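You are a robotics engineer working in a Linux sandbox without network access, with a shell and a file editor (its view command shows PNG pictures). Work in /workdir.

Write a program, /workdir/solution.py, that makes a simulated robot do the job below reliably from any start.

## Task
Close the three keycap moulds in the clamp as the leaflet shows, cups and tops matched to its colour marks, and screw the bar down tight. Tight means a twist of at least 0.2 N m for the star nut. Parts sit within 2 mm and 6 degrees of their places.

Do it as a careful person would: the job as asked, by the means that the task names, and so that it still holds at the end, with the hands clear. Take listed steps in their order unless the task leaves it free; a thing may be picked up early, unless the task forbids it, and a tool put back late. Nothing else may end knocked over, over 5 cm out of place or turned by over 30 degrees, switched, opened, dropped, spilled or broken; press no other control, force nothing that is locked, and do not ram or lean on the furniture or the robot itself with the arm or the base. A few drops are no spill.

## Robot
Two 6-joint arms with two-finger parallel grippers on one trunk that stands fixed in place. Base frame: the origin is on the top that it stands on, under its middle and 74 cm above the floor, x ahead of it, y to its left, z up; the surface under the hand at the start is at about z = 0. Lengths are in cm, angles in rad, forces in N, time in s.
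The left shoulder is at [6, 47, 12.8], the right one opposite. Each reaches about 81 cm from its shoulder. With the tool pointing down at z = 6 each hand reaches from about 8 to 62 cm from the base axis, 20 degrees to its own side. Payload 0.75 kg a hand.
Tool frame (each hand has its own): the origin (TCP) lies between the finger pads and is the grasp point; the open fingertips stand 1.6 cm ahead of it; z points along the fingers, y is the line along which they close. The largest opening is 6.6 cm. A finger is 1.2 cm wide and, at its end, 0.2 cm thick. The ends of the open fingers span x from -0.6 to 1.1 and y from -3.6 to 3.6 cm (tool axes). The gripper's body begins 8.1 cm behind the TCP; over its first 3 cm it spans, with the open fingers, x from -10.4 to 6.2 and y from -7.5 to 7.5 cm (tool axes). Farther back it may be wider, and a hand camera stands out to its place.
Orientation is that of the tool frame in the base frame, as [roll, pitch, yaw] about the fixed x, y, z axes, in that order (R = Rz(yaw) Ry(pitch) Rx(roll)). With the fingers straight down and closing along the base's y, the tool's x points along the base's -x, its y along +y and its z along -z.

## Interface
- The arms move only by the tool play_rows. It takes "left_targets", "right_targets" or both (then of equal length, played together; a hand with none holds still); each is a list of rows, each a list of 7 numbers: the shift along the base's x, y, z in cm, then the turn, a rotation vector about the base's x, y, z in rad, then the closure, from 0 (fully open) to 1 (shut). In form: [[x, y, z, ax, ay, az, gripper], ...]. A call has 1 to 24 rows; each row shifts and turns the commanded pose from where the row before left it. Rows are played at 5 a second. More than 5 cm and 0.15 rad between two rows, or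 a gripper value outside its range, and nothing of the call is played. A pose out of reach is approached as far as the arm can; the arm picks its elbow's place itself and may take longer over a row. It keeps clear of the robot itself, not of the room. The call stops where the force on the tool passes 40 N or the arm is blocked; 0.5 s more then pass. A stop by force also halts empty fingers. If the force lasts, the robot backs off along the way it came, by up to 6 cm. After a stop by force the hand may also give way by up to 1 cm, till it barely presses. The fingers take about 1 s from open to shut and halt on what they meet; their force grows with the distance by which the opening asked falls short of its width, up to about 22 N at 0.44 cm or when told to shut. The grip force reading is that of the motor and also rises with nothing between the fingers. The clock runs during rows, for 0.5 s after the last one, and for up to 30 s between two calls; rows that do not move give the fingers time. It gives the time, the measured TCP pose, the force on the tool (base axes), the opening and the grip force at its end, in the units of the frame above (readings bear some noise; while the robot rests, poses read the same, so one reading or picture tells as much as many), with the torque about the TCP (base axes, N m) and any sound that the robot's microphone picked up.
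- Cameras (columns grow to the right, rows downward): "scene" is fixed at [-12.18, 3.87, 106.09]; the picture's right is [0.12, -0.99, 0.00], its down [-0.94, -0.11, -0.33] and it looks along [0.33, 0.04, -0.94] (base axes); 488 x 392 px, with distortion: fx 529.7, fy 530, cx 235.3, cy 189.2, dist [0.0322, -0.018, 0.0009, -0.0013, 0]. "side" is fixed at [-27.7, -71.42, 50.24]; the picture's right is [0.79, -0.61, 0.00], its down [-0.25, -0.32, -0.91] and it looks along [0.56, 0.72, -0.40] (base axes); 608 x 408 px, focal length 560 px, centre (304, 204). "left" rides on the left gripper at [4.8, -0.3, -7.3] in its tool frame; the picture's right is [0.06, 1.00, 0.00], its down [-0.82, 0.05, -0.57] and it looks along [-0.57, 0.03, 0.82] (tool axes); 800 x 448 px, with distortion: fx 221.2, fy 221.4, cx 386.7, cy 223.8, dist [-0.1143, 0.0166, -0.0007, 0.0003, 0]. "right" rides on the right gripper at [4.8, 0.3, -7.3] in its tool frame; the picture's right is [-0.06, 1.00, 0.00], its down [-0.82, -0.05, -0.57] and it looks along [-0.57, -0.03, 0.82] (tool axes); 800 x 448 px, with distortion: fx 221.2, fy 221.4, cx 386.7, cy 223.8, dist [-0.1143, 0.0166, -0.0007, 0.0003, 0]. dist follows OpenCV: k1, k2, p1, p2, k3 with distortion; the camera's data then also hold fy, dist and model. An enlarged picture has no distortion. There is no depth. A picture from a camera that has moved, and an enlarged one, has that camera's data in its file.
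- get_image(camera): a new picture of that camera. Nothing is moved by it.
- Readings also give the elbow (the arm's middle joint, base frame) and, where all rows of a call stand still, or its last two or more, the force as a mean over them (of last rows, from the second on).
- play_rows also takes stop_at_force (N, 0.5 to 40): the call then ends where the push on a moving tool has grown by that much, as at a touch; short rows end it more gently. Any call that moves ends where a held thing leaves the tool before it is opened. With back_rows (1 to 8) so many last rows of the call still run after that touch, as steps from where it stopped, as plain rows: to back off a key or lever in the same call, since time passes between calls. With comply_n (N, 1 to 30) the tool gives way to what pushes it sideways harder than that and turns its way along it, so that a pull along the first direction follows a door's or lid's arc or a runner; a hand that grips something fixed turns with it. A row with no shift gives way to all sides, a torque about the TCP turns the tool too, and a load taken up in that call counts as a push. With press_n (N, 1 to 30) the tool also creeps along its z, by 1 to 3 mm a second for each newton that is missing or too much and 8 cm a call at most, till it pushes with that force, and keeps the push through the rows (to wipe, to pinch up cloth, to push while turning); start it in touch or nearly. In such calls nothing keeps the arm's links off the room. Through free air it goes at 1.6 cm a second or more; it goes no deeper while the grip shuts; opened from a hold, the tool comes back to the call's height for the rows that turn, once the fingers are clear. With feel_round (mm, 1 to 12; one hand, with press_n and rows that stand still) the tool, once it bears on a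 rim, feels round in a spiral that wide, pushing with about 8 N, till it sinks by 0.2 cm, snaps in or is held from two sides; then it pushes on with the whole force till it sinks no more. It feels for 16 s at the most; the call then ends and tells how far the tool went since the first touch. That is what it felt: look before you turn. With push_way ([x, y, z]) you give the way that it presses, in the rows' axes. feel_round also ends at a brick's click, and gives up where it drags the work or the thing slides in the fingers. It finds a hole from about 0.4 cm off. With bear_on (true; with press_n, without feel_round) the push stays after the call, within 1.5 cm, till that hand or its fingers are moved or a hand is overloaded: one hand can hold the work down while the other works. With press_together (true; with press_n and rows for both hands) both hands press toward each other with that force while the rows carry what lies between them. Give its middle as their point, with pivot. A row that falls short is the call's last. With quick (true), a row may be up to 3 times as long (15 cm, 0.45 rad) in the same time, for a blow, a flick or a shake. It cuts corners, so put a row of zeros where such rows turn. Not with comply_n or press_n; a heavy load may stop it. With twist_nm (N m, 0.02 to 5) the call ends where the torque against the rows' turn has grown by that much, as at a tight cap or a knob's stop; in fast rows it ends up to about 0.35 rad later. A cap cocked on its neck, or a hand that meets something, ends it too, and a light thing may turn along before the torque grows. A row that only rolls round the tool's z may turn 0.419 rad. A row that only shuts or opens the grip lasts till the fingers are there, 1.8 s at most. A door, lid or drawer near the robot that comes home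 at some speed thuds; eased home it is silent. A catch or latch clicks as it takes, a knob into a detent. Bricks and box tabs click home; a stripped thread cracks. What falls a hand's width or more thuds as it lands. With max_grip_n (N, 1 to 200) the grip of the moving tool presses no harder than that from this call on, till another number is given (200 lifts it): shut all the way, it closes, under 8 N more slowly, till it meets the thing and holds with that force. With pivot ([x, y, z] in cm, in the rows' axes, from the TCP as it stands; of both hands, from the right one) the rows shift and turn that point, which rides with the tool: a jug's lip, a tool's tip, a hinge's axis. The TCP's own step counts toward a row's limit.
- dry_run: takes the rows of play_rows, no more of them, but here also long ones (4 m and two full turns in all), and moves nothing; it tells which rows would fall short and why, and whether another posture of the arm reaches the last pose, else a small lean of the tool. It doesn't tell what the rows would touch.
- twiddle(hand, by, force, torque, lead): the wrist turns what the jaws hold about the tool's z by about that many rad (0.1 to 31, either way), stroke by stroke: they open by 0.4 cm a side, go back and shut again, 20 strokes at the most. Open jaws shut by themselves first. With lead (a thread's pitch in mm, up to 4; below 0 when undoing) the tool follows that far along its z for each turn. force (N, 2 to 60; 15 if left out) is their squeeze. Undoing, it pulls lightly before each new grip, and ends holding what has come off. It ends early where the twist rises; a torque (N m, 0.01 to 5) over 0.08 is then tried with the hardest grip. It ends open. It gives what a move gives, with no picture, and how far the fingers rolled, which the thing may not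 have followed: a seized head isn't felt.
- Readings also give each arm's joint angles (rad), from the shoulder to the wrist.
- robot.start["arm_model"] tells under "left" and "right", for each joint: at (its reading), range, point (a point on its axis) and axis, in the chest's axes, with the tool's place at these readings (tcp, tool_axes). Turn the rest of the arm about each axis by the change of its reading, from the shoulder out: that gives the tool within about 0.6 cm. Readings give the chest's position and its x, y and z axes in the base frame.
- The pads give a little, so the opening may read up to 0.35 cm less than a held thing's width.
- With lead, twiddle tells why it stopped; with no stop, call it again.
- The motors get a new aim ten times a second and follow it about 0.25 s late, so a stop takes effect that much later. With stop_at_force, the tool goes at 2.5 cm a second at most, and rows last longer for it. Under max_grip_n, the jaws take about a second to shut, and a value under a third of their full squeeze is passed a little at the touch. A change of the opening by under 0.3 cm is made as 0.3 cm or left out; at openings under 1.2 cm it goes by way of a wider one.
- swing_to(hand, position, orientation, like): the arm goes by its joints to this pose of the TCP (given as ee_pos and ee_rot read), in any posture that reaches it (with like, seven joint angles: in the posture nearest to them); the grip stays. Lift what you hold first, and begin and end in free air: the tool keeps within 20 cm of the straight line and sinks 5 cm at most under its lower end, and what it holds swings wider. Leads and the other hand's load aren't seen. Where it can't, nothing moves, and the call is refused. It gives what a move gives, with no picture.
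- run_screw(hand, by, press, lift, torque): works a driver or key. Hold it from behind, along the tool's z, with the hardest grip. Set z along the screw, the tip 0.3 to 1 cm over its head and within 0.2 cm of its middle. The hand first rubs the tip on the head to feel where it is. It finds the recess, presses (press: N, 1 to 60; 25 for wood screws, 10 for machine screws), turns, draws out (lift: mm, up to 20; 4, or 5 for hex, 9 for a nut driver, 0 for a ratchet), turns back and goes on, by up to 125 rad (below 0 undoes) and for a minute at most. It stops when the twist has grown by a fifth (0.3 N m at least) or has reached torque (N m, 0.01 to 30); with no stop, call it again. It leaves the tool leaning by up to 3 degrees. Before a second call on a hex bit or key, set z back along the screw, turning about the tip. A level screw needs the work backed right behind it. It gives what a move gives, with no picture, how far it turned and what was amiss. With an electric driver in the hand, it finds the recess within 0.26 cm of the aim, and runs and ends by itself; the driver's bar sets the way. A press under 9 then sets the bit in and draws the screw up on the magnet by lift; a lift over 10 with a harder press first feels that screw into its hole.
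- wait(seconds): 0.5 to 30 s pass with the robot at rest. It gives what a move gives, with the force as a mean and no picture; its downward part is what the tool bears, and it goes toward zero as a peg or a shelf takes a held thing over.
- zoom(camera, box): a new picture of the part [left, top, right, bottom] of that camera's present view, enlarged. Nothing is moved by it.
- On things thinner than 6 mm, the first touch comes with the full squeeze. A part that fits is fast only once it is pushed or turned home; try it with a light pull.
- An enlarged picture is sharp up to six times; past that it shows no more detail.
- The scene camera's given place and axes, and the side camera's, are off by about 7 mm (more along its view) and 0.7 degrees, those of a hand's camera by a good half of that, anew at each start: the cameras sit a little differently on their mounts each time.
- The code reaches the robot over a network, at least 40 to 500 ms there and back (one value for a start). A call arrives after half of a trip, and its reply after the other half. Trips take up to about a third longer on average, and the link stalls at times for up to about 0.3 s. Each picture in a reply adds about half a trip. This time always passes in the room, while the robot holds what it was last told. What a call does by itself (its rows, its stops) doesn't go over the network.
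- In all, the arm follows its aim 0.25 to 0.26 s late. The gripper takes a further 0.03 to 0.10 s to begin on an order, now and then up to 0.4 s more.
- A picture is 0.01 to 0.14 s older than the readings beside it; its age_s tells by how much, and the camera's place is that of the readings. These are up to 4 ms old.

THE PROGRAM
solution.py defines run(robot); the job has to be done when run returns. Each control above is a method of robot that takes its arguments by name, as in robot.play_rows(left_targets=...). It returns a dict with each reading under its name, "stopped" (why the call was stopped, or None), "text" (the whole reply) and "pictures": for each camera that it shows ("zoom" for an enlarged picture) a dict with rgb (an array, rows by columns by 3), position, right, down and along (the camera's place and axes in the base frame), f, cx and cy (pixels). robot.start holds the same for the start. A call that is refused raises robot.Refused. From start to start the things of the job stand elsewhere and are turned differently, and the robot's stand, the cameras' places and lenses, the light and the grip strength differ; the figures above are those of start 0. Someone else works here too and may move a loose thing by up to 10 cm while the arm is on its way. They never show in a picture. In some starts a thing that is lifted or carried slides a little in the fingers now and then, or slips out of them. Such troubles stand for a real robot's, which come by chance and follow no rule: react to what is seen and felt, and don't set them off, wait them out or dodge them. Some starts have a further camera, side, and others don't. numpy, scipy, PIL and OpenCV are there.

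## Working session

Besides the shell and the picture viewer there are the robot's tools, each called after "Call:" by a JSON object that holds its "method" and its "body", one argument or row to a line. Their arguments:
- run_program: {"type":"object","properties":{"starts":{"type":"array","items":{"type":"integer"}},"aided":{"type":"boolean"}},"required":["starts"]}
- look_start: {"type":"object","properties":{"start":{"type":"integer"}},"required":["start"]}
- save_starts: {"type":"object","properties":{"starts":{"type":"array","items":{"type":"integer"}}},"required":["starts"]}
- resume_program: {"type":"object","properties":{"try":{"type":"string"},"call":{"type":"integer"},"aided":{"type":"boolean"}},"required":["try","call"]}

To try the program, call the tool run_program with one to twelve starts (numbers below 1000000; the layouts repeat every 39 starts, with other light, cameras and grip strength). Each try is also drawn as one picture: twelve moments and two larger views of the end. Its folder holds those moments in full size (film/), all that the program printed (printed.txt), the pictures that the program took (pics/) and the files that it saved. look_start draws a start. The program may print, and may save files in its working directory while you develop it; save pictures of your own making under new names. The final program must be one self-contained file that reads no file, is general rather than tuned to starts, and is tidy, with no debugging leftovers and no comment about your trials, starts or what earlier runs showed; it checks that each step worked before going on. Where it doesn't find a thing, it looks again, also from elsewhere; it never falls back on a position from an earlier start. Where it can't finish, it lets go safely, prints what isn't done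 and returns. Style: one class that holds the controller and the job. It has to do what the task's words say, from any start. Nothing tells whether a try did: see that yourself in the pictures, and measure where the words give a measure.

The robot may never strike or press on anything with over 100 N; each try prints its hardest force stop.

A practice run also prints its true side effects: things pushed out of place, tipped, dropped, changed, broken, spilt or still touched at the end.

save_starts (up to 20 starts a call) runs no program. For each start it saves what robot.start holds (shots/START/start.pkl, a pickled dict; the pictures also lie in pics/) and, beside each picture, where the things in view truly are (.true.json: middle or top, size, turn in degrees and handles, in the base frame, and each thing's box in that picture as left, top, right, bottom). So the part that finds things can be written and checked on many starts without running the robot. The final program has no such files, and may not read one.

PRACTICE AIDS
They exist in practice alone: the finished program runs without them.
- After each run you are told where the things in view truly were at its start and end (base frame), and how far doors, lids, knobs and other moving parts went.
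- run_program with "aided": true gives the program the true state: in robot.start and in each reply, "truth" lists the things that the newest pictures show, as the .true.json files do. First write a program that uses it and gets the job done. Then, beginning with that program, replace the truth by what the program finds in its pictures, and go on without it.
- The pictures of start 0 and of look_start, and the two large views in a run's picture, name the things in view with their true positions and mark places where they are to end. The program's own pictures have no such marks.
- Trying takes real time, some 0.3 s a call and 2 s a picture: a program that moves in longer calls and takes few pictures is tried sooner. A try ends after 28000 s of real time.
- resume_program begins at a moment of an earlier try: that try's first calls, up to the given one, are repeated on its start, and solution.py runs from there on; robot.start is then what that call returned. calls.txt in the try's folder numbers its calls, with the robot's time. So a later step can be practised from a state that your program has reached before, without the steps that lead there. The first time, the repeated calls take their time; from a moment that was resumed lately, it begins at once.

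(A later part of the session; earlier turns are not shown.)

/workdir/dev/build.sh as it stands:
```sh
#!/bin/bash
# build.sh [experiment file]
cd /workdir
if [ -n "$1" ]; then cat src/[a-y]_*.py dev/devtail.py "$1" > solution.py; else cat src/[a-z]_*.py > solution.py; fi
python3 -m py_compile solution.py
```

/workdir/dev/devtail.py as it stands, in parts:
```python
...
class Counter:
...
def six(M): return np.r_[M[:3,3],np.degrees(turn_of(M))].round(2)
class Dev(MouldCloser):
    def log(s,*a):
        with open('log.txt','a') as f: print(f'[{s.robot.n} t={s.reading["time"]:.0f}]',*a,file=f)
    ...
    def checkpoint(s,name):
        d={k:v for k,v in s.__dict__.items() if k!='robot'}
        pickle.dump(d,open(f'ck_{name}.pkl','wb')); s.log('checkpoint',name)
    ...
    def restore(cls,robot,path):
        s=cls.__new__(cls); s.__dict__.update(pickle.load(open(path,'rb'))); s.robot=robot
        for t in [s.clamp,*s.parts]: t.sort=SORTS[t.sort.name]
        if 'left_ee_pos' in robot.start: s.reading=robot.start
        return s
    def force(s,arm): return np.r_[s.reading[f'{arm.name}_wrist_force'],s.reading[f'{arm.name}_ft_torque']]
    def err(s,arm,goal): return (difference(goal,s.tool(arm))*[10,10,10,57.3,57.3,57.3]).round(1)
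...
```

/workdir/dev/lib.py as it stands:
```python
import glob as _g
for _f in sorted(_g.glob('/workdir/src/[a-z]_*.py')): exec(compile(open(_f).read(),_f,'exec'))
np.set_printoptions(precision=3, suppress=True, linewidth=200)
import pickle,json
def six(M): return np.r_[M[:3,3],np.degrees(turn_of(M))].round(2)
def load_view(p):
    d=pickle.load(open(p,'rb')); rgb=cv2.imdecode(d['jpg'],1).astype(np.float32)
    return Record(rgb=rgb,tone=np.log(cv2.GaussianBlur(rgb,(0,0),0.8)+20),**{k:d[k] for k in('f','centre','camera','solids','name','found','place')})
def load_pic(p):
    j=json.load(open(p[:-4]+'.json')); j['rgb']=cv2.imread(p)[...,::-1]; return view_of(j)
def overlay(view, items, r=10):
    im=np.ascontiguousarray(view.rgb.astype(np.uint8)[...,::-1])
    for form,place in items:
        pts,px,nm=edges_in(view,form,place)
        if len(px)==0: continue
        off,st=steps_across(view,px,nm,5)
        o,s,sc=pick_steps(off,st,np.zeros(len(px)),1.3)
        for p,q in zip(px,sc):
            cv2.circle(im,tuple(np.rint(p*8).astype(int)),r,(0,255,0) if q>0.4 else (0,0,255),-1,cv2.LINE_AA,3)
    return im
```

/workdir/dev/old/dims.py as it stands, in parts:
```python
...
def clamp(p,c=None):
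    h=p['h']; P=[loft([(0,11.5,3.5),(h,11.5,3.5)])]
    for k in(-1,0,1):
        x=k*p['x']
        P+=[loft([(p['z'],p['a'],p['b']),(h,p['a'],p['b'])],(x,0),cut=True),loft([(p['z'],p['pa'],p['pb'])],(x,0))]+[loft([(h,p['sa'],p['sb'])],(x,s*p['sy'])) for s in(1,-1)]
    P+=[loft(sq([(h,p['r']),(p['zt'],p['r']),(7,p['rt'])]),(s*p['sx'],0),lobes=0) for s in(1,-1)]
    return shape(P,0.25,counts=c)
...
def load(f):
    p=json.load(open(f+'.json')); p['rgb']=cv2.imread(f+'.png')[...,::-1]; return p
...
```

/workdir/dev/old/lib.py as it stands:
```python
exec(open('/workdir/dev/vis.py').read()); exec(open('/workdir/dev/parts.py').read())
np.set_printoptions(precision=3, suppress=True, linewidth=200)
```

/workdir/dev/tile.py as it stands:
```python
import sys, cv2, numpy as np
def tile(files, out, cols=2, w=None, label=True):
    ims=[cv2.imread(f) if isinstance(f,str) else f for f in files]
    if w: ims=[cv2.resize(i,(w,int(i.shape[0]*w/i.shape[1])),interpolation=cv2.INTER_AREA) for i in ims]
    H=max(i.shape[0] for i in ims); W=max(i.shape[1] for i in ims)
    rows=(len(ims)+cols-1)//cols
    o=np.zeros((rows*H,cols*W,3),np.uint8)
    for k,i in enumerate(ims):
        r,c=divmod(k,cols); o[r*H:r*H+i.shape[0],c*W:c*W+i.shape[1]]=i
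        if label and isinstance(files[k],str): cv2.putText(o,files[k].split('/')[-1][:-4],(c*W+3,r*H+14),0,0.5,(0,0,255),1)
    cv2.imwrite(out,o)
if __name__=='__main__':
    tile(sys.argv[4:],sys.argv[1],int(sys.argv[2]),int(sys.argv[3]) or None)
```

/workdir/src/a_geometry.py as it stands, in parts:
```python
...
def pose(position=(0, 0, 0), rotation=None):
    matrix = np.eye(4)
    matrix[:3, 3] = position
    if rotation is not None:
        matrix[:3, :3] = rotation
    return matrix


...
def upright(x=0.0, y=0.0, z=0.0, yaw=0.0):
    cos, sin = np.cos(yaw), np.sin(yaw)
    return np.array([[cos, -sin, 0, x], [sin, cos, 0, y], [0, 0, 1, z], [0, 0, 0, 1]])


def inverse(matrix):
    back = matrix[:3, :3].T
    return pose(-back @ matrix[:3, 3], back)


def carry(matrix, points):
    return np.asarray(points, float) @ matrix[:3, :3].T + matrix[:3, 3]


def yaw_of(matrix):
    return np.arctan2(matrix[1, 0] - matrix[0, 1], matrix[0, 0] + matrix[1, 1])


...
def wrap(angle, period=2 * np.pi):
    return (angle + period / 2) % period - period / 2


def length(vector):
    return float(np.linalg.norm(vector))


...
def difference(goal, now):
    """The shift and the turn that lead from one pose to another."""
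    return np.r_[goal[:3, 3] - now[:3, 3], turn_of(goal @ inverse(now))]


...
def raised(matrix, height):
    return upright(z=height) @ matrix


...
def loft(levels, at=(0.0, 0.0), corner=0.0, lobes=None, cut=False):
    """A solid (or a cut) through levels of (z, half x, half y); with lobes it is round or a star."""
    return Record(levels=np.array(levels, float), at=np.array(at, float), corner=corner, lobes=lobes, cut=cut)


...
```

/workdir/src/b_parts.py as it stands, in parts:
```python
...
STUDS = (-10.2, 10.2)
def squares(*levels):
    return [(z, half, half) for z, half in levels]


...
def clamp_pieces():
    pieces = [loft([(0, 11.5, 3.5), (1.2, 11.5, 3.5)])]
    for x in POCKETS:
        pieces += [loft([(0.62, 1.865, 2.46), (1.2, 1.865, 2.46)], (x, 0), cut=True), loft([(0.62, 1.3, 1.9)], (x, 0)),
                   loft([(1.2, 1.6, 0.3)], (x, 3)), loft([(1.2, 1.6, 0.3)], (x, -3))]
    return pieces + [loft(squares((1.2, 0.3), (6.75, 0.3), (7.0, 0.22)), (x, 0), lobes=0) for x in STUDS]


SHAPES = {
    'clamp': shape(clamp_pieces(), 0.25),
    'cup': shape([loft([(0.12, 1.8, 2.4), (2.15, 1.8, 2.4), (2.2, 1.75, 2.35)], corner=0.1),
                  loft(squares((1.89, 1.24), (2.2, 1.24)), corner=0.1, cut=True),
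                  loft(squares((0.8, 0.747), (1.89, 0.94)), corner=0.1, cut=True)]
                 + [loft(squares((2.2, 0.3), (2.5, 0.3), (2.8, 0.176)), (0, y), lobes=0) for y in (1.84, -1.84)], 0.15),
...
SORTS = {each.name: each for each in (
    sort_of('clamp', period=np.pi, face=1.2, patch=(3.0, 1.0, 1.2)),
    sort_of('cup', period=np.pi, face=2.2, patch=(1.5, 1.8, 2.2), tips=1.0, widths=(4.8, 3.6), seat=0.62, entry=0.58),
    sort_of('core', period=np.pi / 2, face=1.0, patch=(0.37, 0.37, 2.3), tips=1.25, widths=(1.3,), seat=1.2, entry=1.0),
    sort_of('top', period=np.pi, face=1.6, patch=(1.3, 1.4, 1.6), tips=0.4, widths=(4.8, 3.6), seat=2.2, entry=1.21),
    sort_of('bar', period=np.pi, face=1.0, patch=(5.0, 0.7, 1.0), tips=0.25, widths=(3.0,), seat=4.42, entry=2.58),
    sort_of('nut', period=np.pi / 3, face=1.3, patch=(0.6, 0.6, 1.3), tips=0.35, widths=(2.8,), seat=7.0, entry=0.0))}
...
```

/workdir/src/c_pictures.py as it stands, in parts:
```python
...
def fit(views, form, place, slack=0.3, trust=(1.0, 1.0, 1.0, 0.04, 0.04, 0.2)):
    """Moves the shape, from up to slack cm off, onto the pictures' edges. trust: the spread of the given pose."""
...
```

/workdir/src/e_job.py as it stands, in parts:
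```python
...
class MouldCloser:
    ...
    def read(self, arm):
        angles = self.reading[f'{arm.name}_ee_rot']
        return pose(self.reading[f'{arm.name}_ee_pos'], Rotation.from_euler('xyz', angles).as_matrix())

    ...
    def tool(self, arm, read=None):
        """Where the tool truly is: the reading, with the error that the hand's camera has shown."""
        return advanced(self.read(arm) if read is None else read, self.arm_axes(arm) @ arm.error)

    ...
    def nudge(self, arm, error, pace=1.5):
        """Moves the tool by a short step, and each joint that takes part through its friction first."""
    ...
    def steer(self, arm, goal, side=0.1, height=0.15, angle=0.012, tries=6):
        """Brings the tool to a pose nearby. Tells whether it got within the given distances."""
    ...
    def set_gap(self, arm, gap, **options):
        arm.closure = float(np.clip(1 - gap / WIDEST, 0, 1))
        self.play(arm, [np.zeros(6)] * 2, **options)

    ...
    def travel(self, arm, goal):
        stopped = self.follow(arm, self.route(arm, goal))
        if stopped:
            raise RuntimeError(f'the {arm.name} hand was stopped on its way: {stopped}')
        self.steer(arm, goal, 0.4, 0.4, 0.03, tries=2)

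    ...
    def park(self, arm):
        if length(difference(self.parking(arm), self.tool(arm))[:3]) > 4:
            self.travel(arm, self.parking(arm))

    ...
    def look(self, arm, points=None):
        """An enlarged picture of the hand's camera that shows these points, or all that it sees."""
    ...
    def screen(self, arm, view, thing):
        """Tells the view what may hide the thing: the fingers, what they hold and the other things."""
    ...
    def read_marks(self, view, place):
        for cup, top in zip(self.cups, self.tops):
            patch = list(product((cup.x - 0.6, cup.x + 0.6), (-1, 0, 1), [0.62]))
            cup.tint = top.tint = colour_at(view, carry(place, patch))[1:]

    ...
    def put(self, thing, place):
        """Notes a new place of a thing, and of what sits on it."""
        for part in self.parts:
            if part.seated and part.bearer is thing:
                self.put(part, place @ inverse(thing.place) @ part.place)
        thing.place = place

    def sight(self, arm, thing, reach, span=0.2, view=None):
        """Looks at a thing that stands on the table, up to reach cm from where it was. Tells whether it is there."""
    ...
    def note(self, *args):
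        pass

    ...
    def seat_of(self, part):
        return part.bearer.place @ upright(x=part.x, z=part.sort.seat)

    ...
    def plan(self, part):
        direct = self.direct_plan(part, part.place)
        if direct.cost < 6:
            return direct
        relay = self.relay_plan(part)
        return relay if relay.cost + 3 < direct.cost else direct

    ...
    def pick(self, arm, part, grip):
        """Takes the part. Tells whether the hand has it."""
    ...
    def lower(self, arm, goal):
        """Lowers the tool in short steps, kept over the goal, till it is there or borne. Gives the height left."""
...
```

View /workdir/dev/t.png

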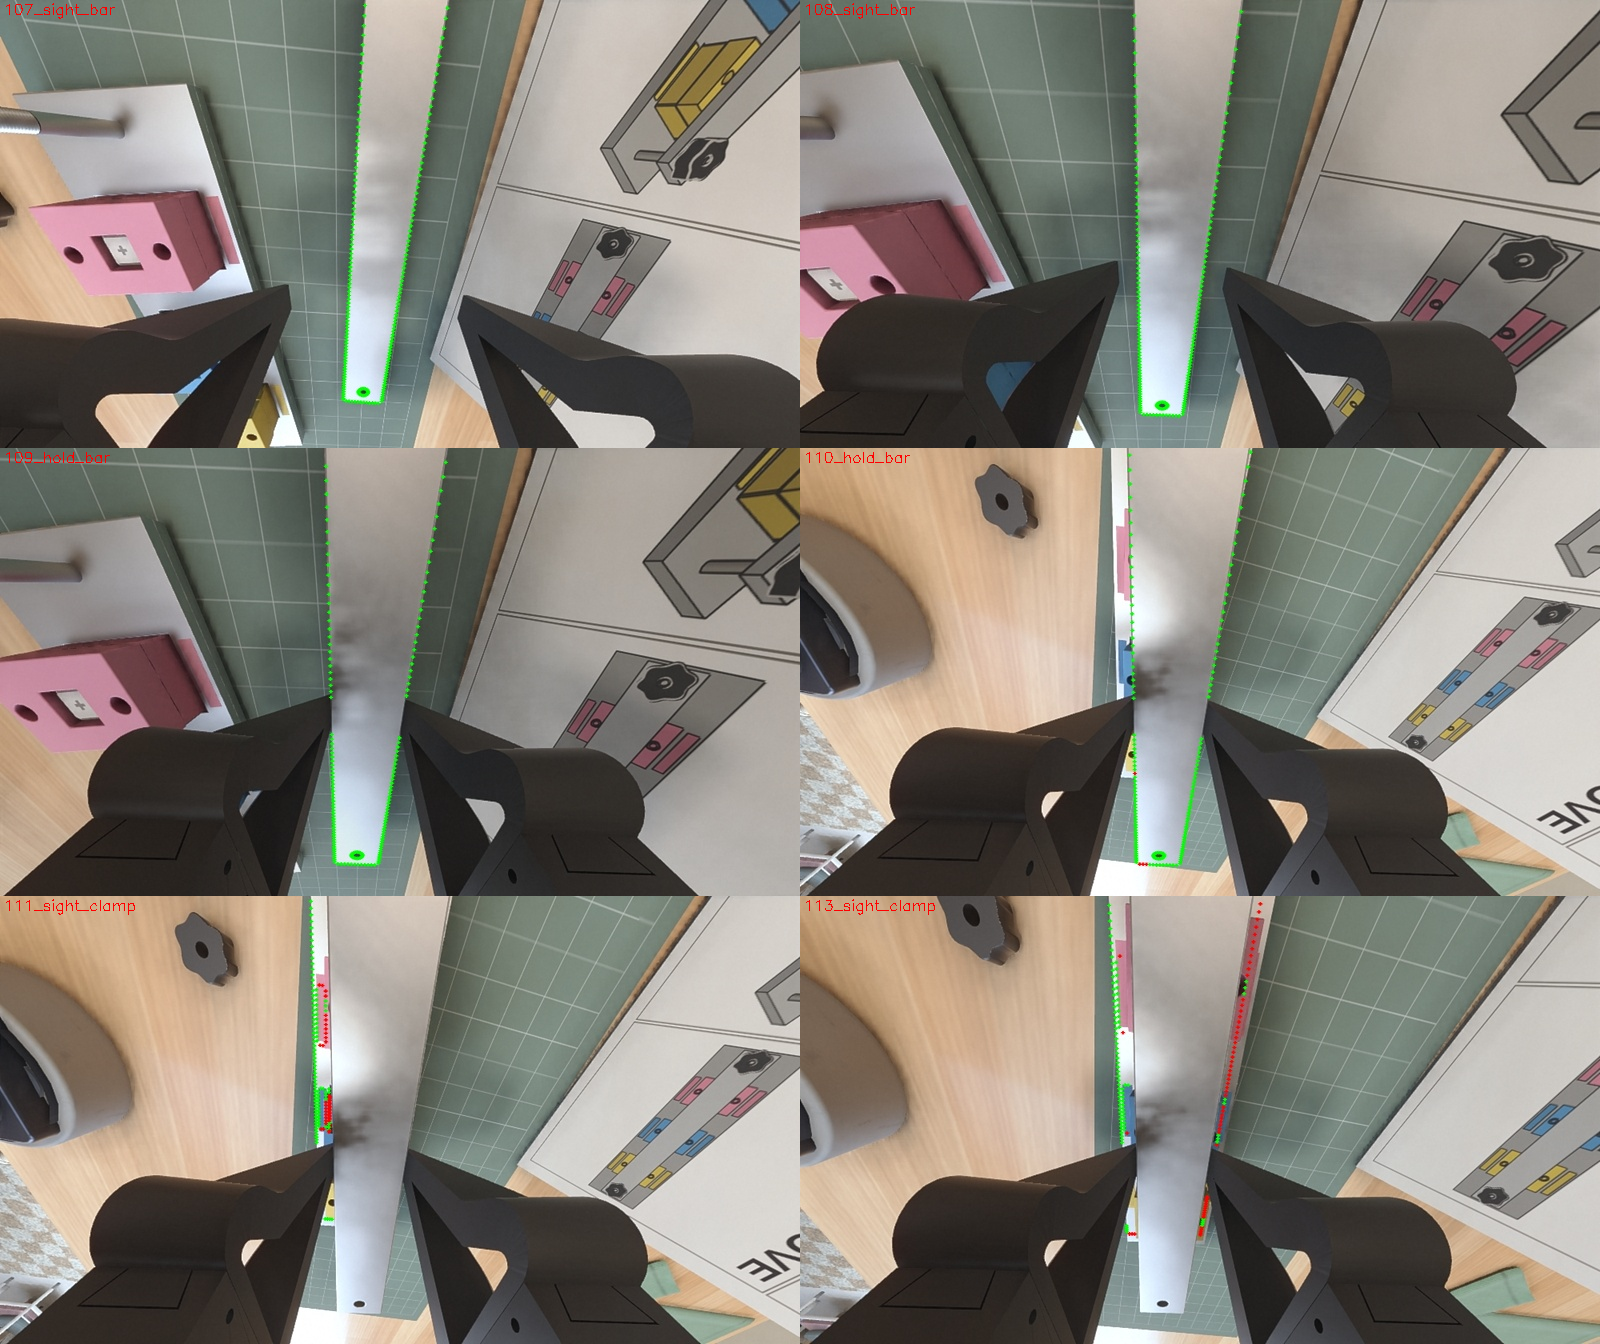

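```bash
cd /workdir && tail -12 runs/024_start0/log.txt | cut -c1-180; ls runs/024_start0/ov | tail -8; rm -f dev/t.png; python3 dev/tile.py dev/t.png 2 800 $(ls runs/024_start0/ov/*.jpg | tail -4)
```

```text
[503 t=768] #120 sight nut [11.95  8.01 -0.43 -0.12  0.2  38.67] q=0.80 n=199 [0.38 0.25 0.85 1.22 0.98 1.11]
[509 t=776] #121 sight nut [11.95  8.04  0.11  0.56 -0.05 38.86] q=0.80 n=195 [0.18 0.16 0.31 0.72 0.54 0.58]
[515 t=784] at grip [-0.076 -0.094  0.045  0.001 -0.002 -0.   ]
[516 t=786] gap 2.7 22.3
[518 t=787] #122 hold nut [12.02  8.2   2.72 -0.88  0.13 38.74] q=0.81 n=193 [0.16 0.12 0.22 0.57 0.45 0.48] [-0.1  1.7 -0.4 -0.  -0.4  0.1]
[523 t=798] #123 hold nut [ 22.6   -9.83  10.08  -0.97  -1.57 155.01] q=0.85 n=193 [0.15 0.21 0.28 0.57 0.76 0.67] [-0.  -0.1 -0.1  0.6 -0.1  0.2]
[523 t=798] #124 sight clamp [22.25  1.16  0.32  0.46 -0.25 96.78] q=0.80 n=121 [0.62 0.33 1.81 0.72 1.46 0.29]
[526 t=804] steer True [ 0.5  0.5 -6.4  0.1 -0.3  0.1]
[527 t=804] #125 hold nut [ 23.36  -9.17   7.7    1.12  -0.16 152.99] q=0.33 n=172 [0.43 0.5  0.69 1.84 2.11 1.63] [ 0.5  0.4 -0.8 -0.4 -0.6  1.8]
[527 t=804] #126 sight clamp [22.33  1.12 -0.01 -0.58 -0.54 96.53] q=0.92 n=128 [0.58 0.22 1.57 0.76 0.53 0.28]
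[531 t=810] steer True [ 0.1 -0.2 -2.2  0.2 -0.1 -0.1] [-4.3  -4.3  -0.7   0.01 -0.04 -0.06]
[531 t=810] checkpoint nut10_0
123_hold_nut.jpg
123_hold_nut.pkl
124_sight_clamp.jpg
124_sight_clamp.pkl
125_hold_nut.jpg
125_hold_nut.pkl
126_sight_clamp.jpg
126_sight_clamp.pkl
```

View /workdir/dev/t.png

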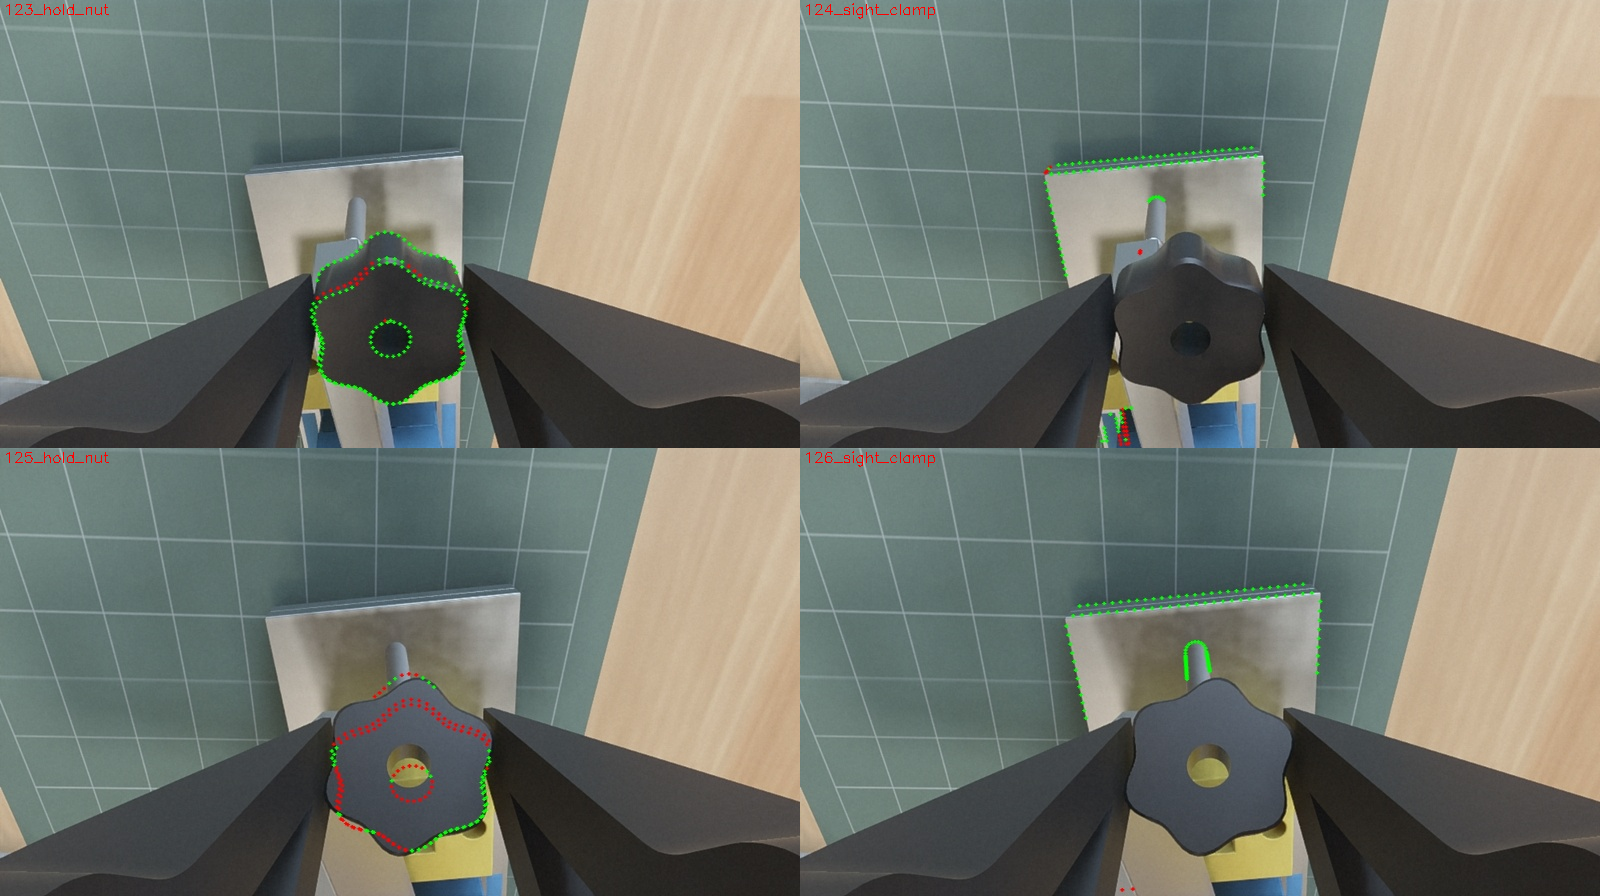

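```bash
cd /workdir && python3 - <<'E'
p='src/b_parts.py'; s=open(p).read()
s=s.replace("loft([(0, 11.5, 3.5), (1.2, 11.5, 3.5)])","loft([(0.15, 11.5, 3.5), (1.37, 11.5, 3.5)])")
s=s.replace("loft([(0.62, 1.865, 2.46), (1.2, 1.865, 2.46)], (x, 0), cut=True), loft([(0.62, 1.3, 1.9)], (x, 0))","loft([(0.79, 1.865, 2.46), (1.37, 1.865, 2.46)], (x, 0), cut=True), loft([(0.79, 1.3, 1.9)], (x, 0))")
s=s.replace("loft([(1.2, 1.6, 0.3)], (x, 3)), loft([(1.2, 1.6, 0.3)], (x, -3))","loft([(1.37, 1.6, 0.3)], (x, 3)), loft([(1.37, 1.6, 0.3)], (x, -3))")
s=s.replace("squares((1.2, 0.3), (6.75, 0.3), (7.0, 0.22))","squares((1.37, 0.3), (6.75, 0.3), (7.0, 0.22))")
s=s.replace("face=1.2, patch=(3.0, 1.0, 1.2)","face=1.37, patch=(3.0, 1.0, 1.37)").replace("seat=0.62","seat=0.8").replace("seat=4.42, entry=2.58","seat=4.6, entry=2.4")
open(p,'w').write(s)
p='src/e_job.py'; s=open(p).read()
s=s.replace("[0.62]))","[0.8]))")
open(p,'w').write(s)
E
cat > dev/x9.py <<'E'
def run(robot):
    s=Dev.restore(Counter(robot),'/workdir/runs/024_start0/ck_top8_0.pkl'); s.robot.n=402
    r=s.arms[1]; r.load=None; r.closure=0.0; s.tops[2].seated=True
    for c,k,t in zip(s.cups,s.cores,s.tops):
        for p in (c,k,t): p.place=s.seat_of(p)
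    s.nudge(r,np.r_[0,0,6,0,0,0]); s.park(r)
    part=s.bar; pl=s.plan(part); arm=pl.arm; en=part.sort.entry
    s.set_gap(arm,6.6); s.travel(arm,raised(pl.tool,en+8))
    old=s.clamp.place; s.sight(arm,s.clamp,2,0.06); arm.error[5]+=yaw_of(old)-yaw_of(s.clamp.place); s.put(s.clamp,old); s.sight(arm,s.clamp,2,0.06)
    pl=s.plan(part); s.steer(arm,raised(pl.tool,en+0.6),0.2,0.2); s.sight(arm,s.clamp,1,0.02)
    pl=s.plan(part); s.steer(arm,raised(pl.tool,en+0.6),0.2,0.2); s.sight(arm,s.clamp,0.5,0.0); ref=s.clamp.place; err=arm.error.copy(); s.log('REF',six(ref),err)
    far=min(STUDS,key=lambda x:carry(inverse(s.tool(arm))@ref,(x,0,0))[0])
    v=s.screen(arm,s.look(arm,carry(ref,[(far,0,7),(far,2,1),(far,-2,1)])),s.clamp); s.note('farstud',v,s.clamp,fit([v],SHAPES['clamp'],ref,0.1,[.001]*6))
    s.pick(arm,part,pl.grip)
    for off in (0,2.5,4,6,-4,0):
        arm.error=err.copy(); s.put(s.clamp,ref)
        g=raised(pl.tool,en+1.0)@pose((0,off,0))
        (s.travel(arm,g) if length(difference(g,s.tool(arm))[:3])>7 else 0); s.steer(arm,g,0.2,0.2)
        w=s.look(arm); held=s.tool(arm)@arm.hold; fx=min(STUDS,key=lambda x:carry(arm.hold,(x,0,0))[0])
        z=s.look(arm,carry(held,[(fx+a,b,1) for a in(-2,2) for b in(-3,3)]))
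        for V in ([w],[w,z]):
            f=fit([s.screen(arm,v,part) for v in V],part.sort.form,held,0.2,(.5,.5,.5,.1,.1,.1)); s.note(f'bar{len(V)}',V[-1],part,f,'HOLD',six(inverse(s.tool(arm))@f.place))
        arm.hold=inverse(s.tool(arm))@f.place
        for V in ([w],[w,z]):
            f=fit([s.screen(arm,v,s.clamp) for v in V],SHAPES['clamp'],ref,0.3,(.5,.5,.5,.01,.01,.03)); s.note(f'off{off}_{len(V)}',V[-1],s.clamp,f,'D',(carry(inverse(ref)@f.place,[(-10.2,0,7),(10.2,0,7)])-[(-10.2,0,7),(10.2,0,7)]).ravel().round(2))
    arm.error=err.copy(); s.put(s.clamp,ref); s.checkpoint('bar')
    seat=s.seat_of(part); yaw=yaw_of(s.tool(arm)@arm.hold)-yaw_of(seat); goal=seat@upright(yaw=yaw-wrap(yaw,np.pi))@inverse(arm.hold)
    s.log('steer',s.steer(arm,raised(goal,en+0.5),0.07,0.15,0.005,tries=10),s.err(arm,goal),s.force(arm))
    s.lower(arm,raised(goal,en-0.6))
E
dev/build.sh dev/x9.py
```

```text
(no output)
```

Call:
{"method": "resume_program", "body": {
  "try": "024_start0",
  "call": 402
}}

```text
start 0: the program ran to its end; ended at 721 s after 73 calls; force stops 0; side effects: cast bar is still touched; picture: runs/025_start0/film.png
truly, at the start (base frame, cm): mould clamp middle [22.4, 1.2, 3.5], turned -83.0 degrees; mould cup middle [14.8, 19.9, 1.4], turned 65.0 degrees; mould cup middle [25.2, 21.3, 1.4], turned 45.0 degrees; mould cup middle [30.7, 34.8, 1.4], turned 29.0 degrees; stem core middle [8.3, -0.5, 1.2], turned 116.0 degrees; stem core middle [6.0, 11.1, 1.2], turned 48.0 degrees; stem core middle [13.4, -16.3, 1.2], turned 111.0 degrees; mould top middle [13.9, -25.1, 0.8], turned -84.0 degrees; mould top middle [39.1, -17.4, 0.8], turned -39.0 degrees; mould top middle [23.4, -16.9, 0.8], turned -98.0 degrees; pressure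 bar middle [32.6, 6.7, 0.5], turned -92.0 degrees; star nut middle [12.1, 8.0, 0.7], turned 99.0 degrees; star nut middle [43.6, -30.4, 0.7], turned -6.0 degrees; mould leaflet middle [47.8, 19.9, 13.3], turned -94.0 degrees; green t-shirt middle [69.6, -30.0, 0.2], its own corners (two of the hem, then the upper outer ends) [[87.9, -16.5, 0.2], [87.8, -43.4, 0.5], [60.9, -50.9, 0.3], [60.9, -9.1, 0.3]], the middle of its top edge [53.6, -30.0, 0.2], 100% lying open; volume knob middle [34.2, 45.1, 0.8], turned -90.0 degrees
truly, at the end (base frame, cm): mould clamp middle [22.4, 1.2, 3.5], turned -83.0 degrees; mould cup middle [22.4, 1.1, 2.2], turned 97.0 degrees; mould cup middle [23.1, -4.8, 2.2], turned 97.0 degrees; mould cup middle [21.7, 7.2, 2.2], turned 97.0 degrees; stem core middle [23.2, -4.8, 3.1], turned -83.0 degrees; stem core middle [22.4, 1.1, 3.1], turned -83.0 degrees; stem core middle [21.7, 7.2, 3.1], turned -83.0 degrees; mould top middle [23.2, -4.8, 3.8], turned -83.0 degrees; mould top middle [21.7, 7.2, 3.8], turned -84.0 degrees; mould top middle [22.4, 1.1, 3.8], turned -83.0 degrees; pressure bar middle [22.5, 1.4, 7.5], turned -83.0 degrees; star nut middle [12.1, 8.0, 0.7], turned 99.0 degrees; star nut middle [43.6, -30.4, 0.7], turned -6.0 degrees; mould leaflet middle [47.8, 19.9, 13.3], turned -94.0 degrees; pad switch middle [19.8, 45.1, 0.8], turned -94.0 degrees
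```

```bash
cd /workdir && cut -c1-200 runs/025_start0/log.txt
```

```text
[410 t=637] #105 sight clamp [21.85  0.49 -0.16  0.36  0.14 94.95] q=0.80 n=740 [0.15 0.14 0.43 0.25 0.22 0.07]
[411 t=637] #106 sight clamp [21.97  0.44  0.   -0.03 -0.1  97.08] q=0.80 n=763 [0.14 0.14 0.44 0.25 0.22 0.07]
[414 t=643] #107 sight clamp [21.97  0.46  0.01  0.06  0.17 97.08] q=0.91 n=447 [0.15 0.28 0.41 0.29 0.43 0.11]
[415 t=643] #108 sight clamp [21.99  0.48 -0.01 -0.03 -0.03 97.09] q=0.89 n=444 [0.14 0.27 0.4  0.29 0.43 0.11]
[415 t=643] REF [21.99  0.48 -0.    0.    0.   97.09] [0.    0.    0.059 0.001 0.039 0.037]
[416 t=643] #109 farstud clamp [21.99  0.48 -0.    0.01 -0.02 97.1 ] q=0.83 n=181 [0.01 0.01 0.01 0.05 0.05 0.03]
[421 t=652] #110 sight bar [32.27  5.95 -0.21 -0.11  0.14 88.61] q=0.98 n=198 [0.31 2.35 1.11 0.91 1.88 0.11]
[425 t=658] #111 sight bar [32.29  5.97  0.09  0.05 -0.05 88.58] q=0.98 n=185 [0.27 2.25 0.69 0.66 1.8  0.11]
[429 t=663] at grip [ 0.018 -0.07  -0.013 -0.004  0.004  0.003]
[430 t=665] gap 2.95 22.1
[432 t=667] #112 hold bar [32.23  5.88  2.54  0.74 -0.09 88.47] q=0.97 n=170 [0.42 2.14 0.61 0.56 3.1  0.11] [-0.1 -0.2 -0.4 -0.   0.1  0.1]
[439 t=676] #113 bar1 bar [22.    0.36  7.82 -0.44  0.84 96.84] q=0.92 n=167 [0.65 2.79 0.88 0.87 3.67 0.16] HOLD [   0.15   -0.02    1.94 -179.74   -0.21   -1.23]
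[439 t=676] #114 bar2 bar [22.01  0.36  7.81 -0.47  0.82 96.96] q=0.92 n=246 [0.19 0.71 0.63 0.44 0.88 0.08] HOLD [   0.15   -0.01    1.95 -179.77   -0.03   -1.24]
[439 t=676] #115 off0_1 clamp [21.99  0.52  0.02 -0.01  0.02 97.07] q=0.91 n=178 [0.25 0.78 0.81 0.46 0.57 0.22] D [ 0.05 -0.    0.02  0.05 -0.01  0.02]
[439 t=676] #116 off0_2 clamp [21.99  0.52  0.02 -0.01  0.02 97.07] q=0.91 n=178 [0.25 0.78 0.81 0.46 0.57 0.22] D [ 0.05 -0.    0.02  0.05 -0.01  0.02]
[443 t=680] #117 bar1 bar [24.38  0.52  7.86  0.05  0.89 97.19] q=0.94 n=168 [0.65 2.74 0.82 0.85 3.66 0.15] HOLD [   0.15   -0.      1.89 -179.8    -0.12   -1.01]
[443 t=680] #118 bar2 bar [24.4   0.46  7.85  0.18  0.69 97.31] q=0.93 n=248 [0.19 0.76 0.6  0.44 0.88 0.08] HOLD [   0.09    0.      1.9  -179.86    0.06   -0.7 ]
[443 t=680] #119 off2.5_1 clamp [22.02  0.46 -0.04  0.02  0.03 97.25] q=0.85 n=114 [0.54 0.96 1.28 0.54 0.53 0.38] D [-0.02 -0.06 -0.04 -0.02 -0.01 -0.04]
[443 t=680] #120 off2.5_2 clamp [22.02  0.46 -0.06 -0.02 -0.03 97.31] q=0.77 n=175 [0.51 1.55 1.28 0.54 0.47 0.35] D [-0.03 -0.06 -0.06 -0.03  0.02 -0.06]
[448 t=686] #121 bar1 bar [25.98  0.55  7.84 -0.66  0.96 96.77] q=0.94 n=167 [0.64 2.71 0.82 0.84 3.67 0.16] HOLD [   0.12   -0.04    1.9  -179.85   -0.16   -0.8 ]
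[448 t=686] #122 bar2 bar [25.98  0.55  7.83 -0.57  0.96 96.86] q=0.93 n=247 [0.19 0.74 0.61 0.43 0.88 0.08] HOLD [   0.12   -0.03    1.91 -179.8    -0.01   -0.71]
[448 t=686] #123 off4_1 clamp [22.03  0.47 -0.   -0.    0.   97.1 ] q=1.00 n=34 [1.18 0.84 2.43 0.55 0.57 0.98] D [-0.01 -0.05 -0.   -0.01 -0.04 -0.  ]
[448 t=686] #124 off4_2 clamp [22.03  0.47 -0.   -0.    0.   97.1 ] q=1.00 n=34 [1.18 0.84 2.43 0.55 0.57 0.98] D [-0.01 -0.05 -0.   -0.01 -0.04 -0.  ]
[453 t=691] #125 bar1 bar [27.87  0.81  7.93  0.07  0.64 96.77] q=0.91 n=168 [0.63 2.7  0.87 0.86 3.64 0.16] HOLD [   0.09   -0.03    1.87 -179.72    0.12    0.02]
[453 t=691] #126 bar2 bar [27.88  0.79  7.91 -0.05  0.5  96.82] q=0.91 n=249 [0.19 0.79 0.66 0.47 0.9  0.09] HOLD [   0.07   -0.02    1.89 -179.88    0.2     0.02]
[453 t=691] #127 off6_1 clamp [22.11  0.48  0.06  0.05 -0.02 97.23] q=0.96 n=109 [0.48 0.43 1.2  0.51 0.54 0.42] D [-0.02 -0.15  0.05 -0.02 -0.1   0.07]
[453 t=691] #128 off6_2 clamp [22.11  0.48  0.06  0.05 -0.02 97.23] q=0.96 n=109 [0.48 0.43 1.2  0.51 0.54 0.42] D [-0.02 -0.15  0.05 -0.02 -0.1   0.07]
[459 t=699] #129 bar1 bar [18.07 -0.33  7.92  0.03  0.25 97.47] q=0.93 n=168 [0.66 2.71 0.84 0.85 3.64 0.14] HOLD [   0.06   -0.04    1.84 -179.67    0.14    0.11]
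[459 t=699] #130 bar2 bar [18.08 -0.32  7.9  -0.21  0.07 97.5 ] q=0.92 n=249 [0.2  0.77 0.61 0.44 0.91 0.08] HOLD [   0.07   -0.03    1.85 -179.93    0.2     0.02]
[459 t=699] #131 off-4_1 clamp [21.95  0.5  -0.02  0.04  0.07 97.13] q=0.84 n=157 [0.79 0.61 1.73 0.54 0.52 0.41] D [ 0.03  0.02 -0.01  0.03  0.04 -0.02]
[459 t=699] #132 off-4_2 clamp [21.94  0.5  -0.02 -0.1  -0.15 97.06] q=0.83 n=235 [0.57 0.58 0.78 0.52 0.41 0.31] D [ 0.03  0.07 -0.02  0.03  0.06 -0.02]
[463 t=704] #133 bar1 bar [22.05  0.11  7.88 -0.3   0.98 97.24] q=0.92 n=168 [0.66 2.79 0.86 0.87 3.67 0.15] HOLD [   0.05   -0.02    1.94 -179.73   -0.12   -1.04]
[463 t=704] #134 bar2 bar [22.05  0.14  7.87 -0.38  1.01 97.36] q=0.91 n=247 [0.19 0.71 0.61 0.43 0.88 0.08] HOLD [   0.09   -0.02    1.95 -179.75    0.07   -1.15]
[463 t=704] #135 off0_1 clamp [22.01  0.51  0.02 -0.01  0.02 97.1 ] q=0.92 n=179 [0.24 0.58 0.8  0.46 0.56 0.22] D [ 0.03 -0.03  0.02  0.03 -0.02  0.02]
[463 t=704] #136 off0_2 clamp [22.01  0.51  0.02 -0.01  0.02 97.1 ] q=0.92 n=179 [0.24 0.58 0.8  0.46 0.56 0.22] D [ 0.03 -0.03  0.02  0.03 -0.02  0.02]
[463 t=704] checkpoint bar
[470 t=714] steer True [ -0.   -0.1 -29.2   0.1   0.1   0.2] [  3.5  -10.2   -0.6    0.06  -0.06  -0.07]
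[471 t=716] lower [-0.2 -0.9 -6.2  0.  -0.1  0. ] [-0.4   2.6  -0.6  -0.09 -0.06 -0.06]
[472 t=717] lower [-0.9  0.8 -3.1  0.2  0.1 -0.1] [ 0.2  -0.3   4.1  -0.07  0.1  -0.08]
[473 t=718] lower [-0.9  0.8 -3.   0.2  0.1 -0.1] [ 1.8  -4.    8.1   0.24  0.13 -0.02]
[474 t=720] lower [-0.9  0.9 -3.   0.3  0.3 -0.1] [ 1.7  -2.6  10.5   0.37  0.09 -0.09]
[475 t=721] lower [-0.9  0.9 -3.   0.3  0.3 -0.1] [-0.8   1.3   8.7   0.22  0.03  0.06]
```

```bash
cd /workdir/dev && cat > t1.py <<'E'
from lib import *
ims=[]
for n in ('126_bar2_bar','114_bar2_bar','125_bar1_bar','109_farstud_clamp'):
    v=load_view(f'/workdir/runs/025_start0/ov/{n}.pkl'); print(v.f)
    ims.append(v.rgb.astype(np.uint8)[...,::-1] if 'bar2' in n else overlay(v,[(SHAPES[v.name],v.found)],6))
ims=[cv2.resize(i[:,200:600],None,fx=2,fy=2,interpolation=cv2.INTER_CUBIC) for i in ims]
cv2.imwrite('t.png',np.vstack([np.hstack(ims[:2]),np.hstack(ims[2:])]))
E
rm -f t.png; python3 t1.py; python3 - <<'E'
import json
for t in json.load(open('/workdir/shots/0/pics/000_scene.true.json')) if 1 else []:
    print(t) if isinstance(t,dict) and t.get('name') in('pressure bar','mould clamp','star nut') else 0
E
```

```text
996.6
996.6
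184.0
1057.9
```

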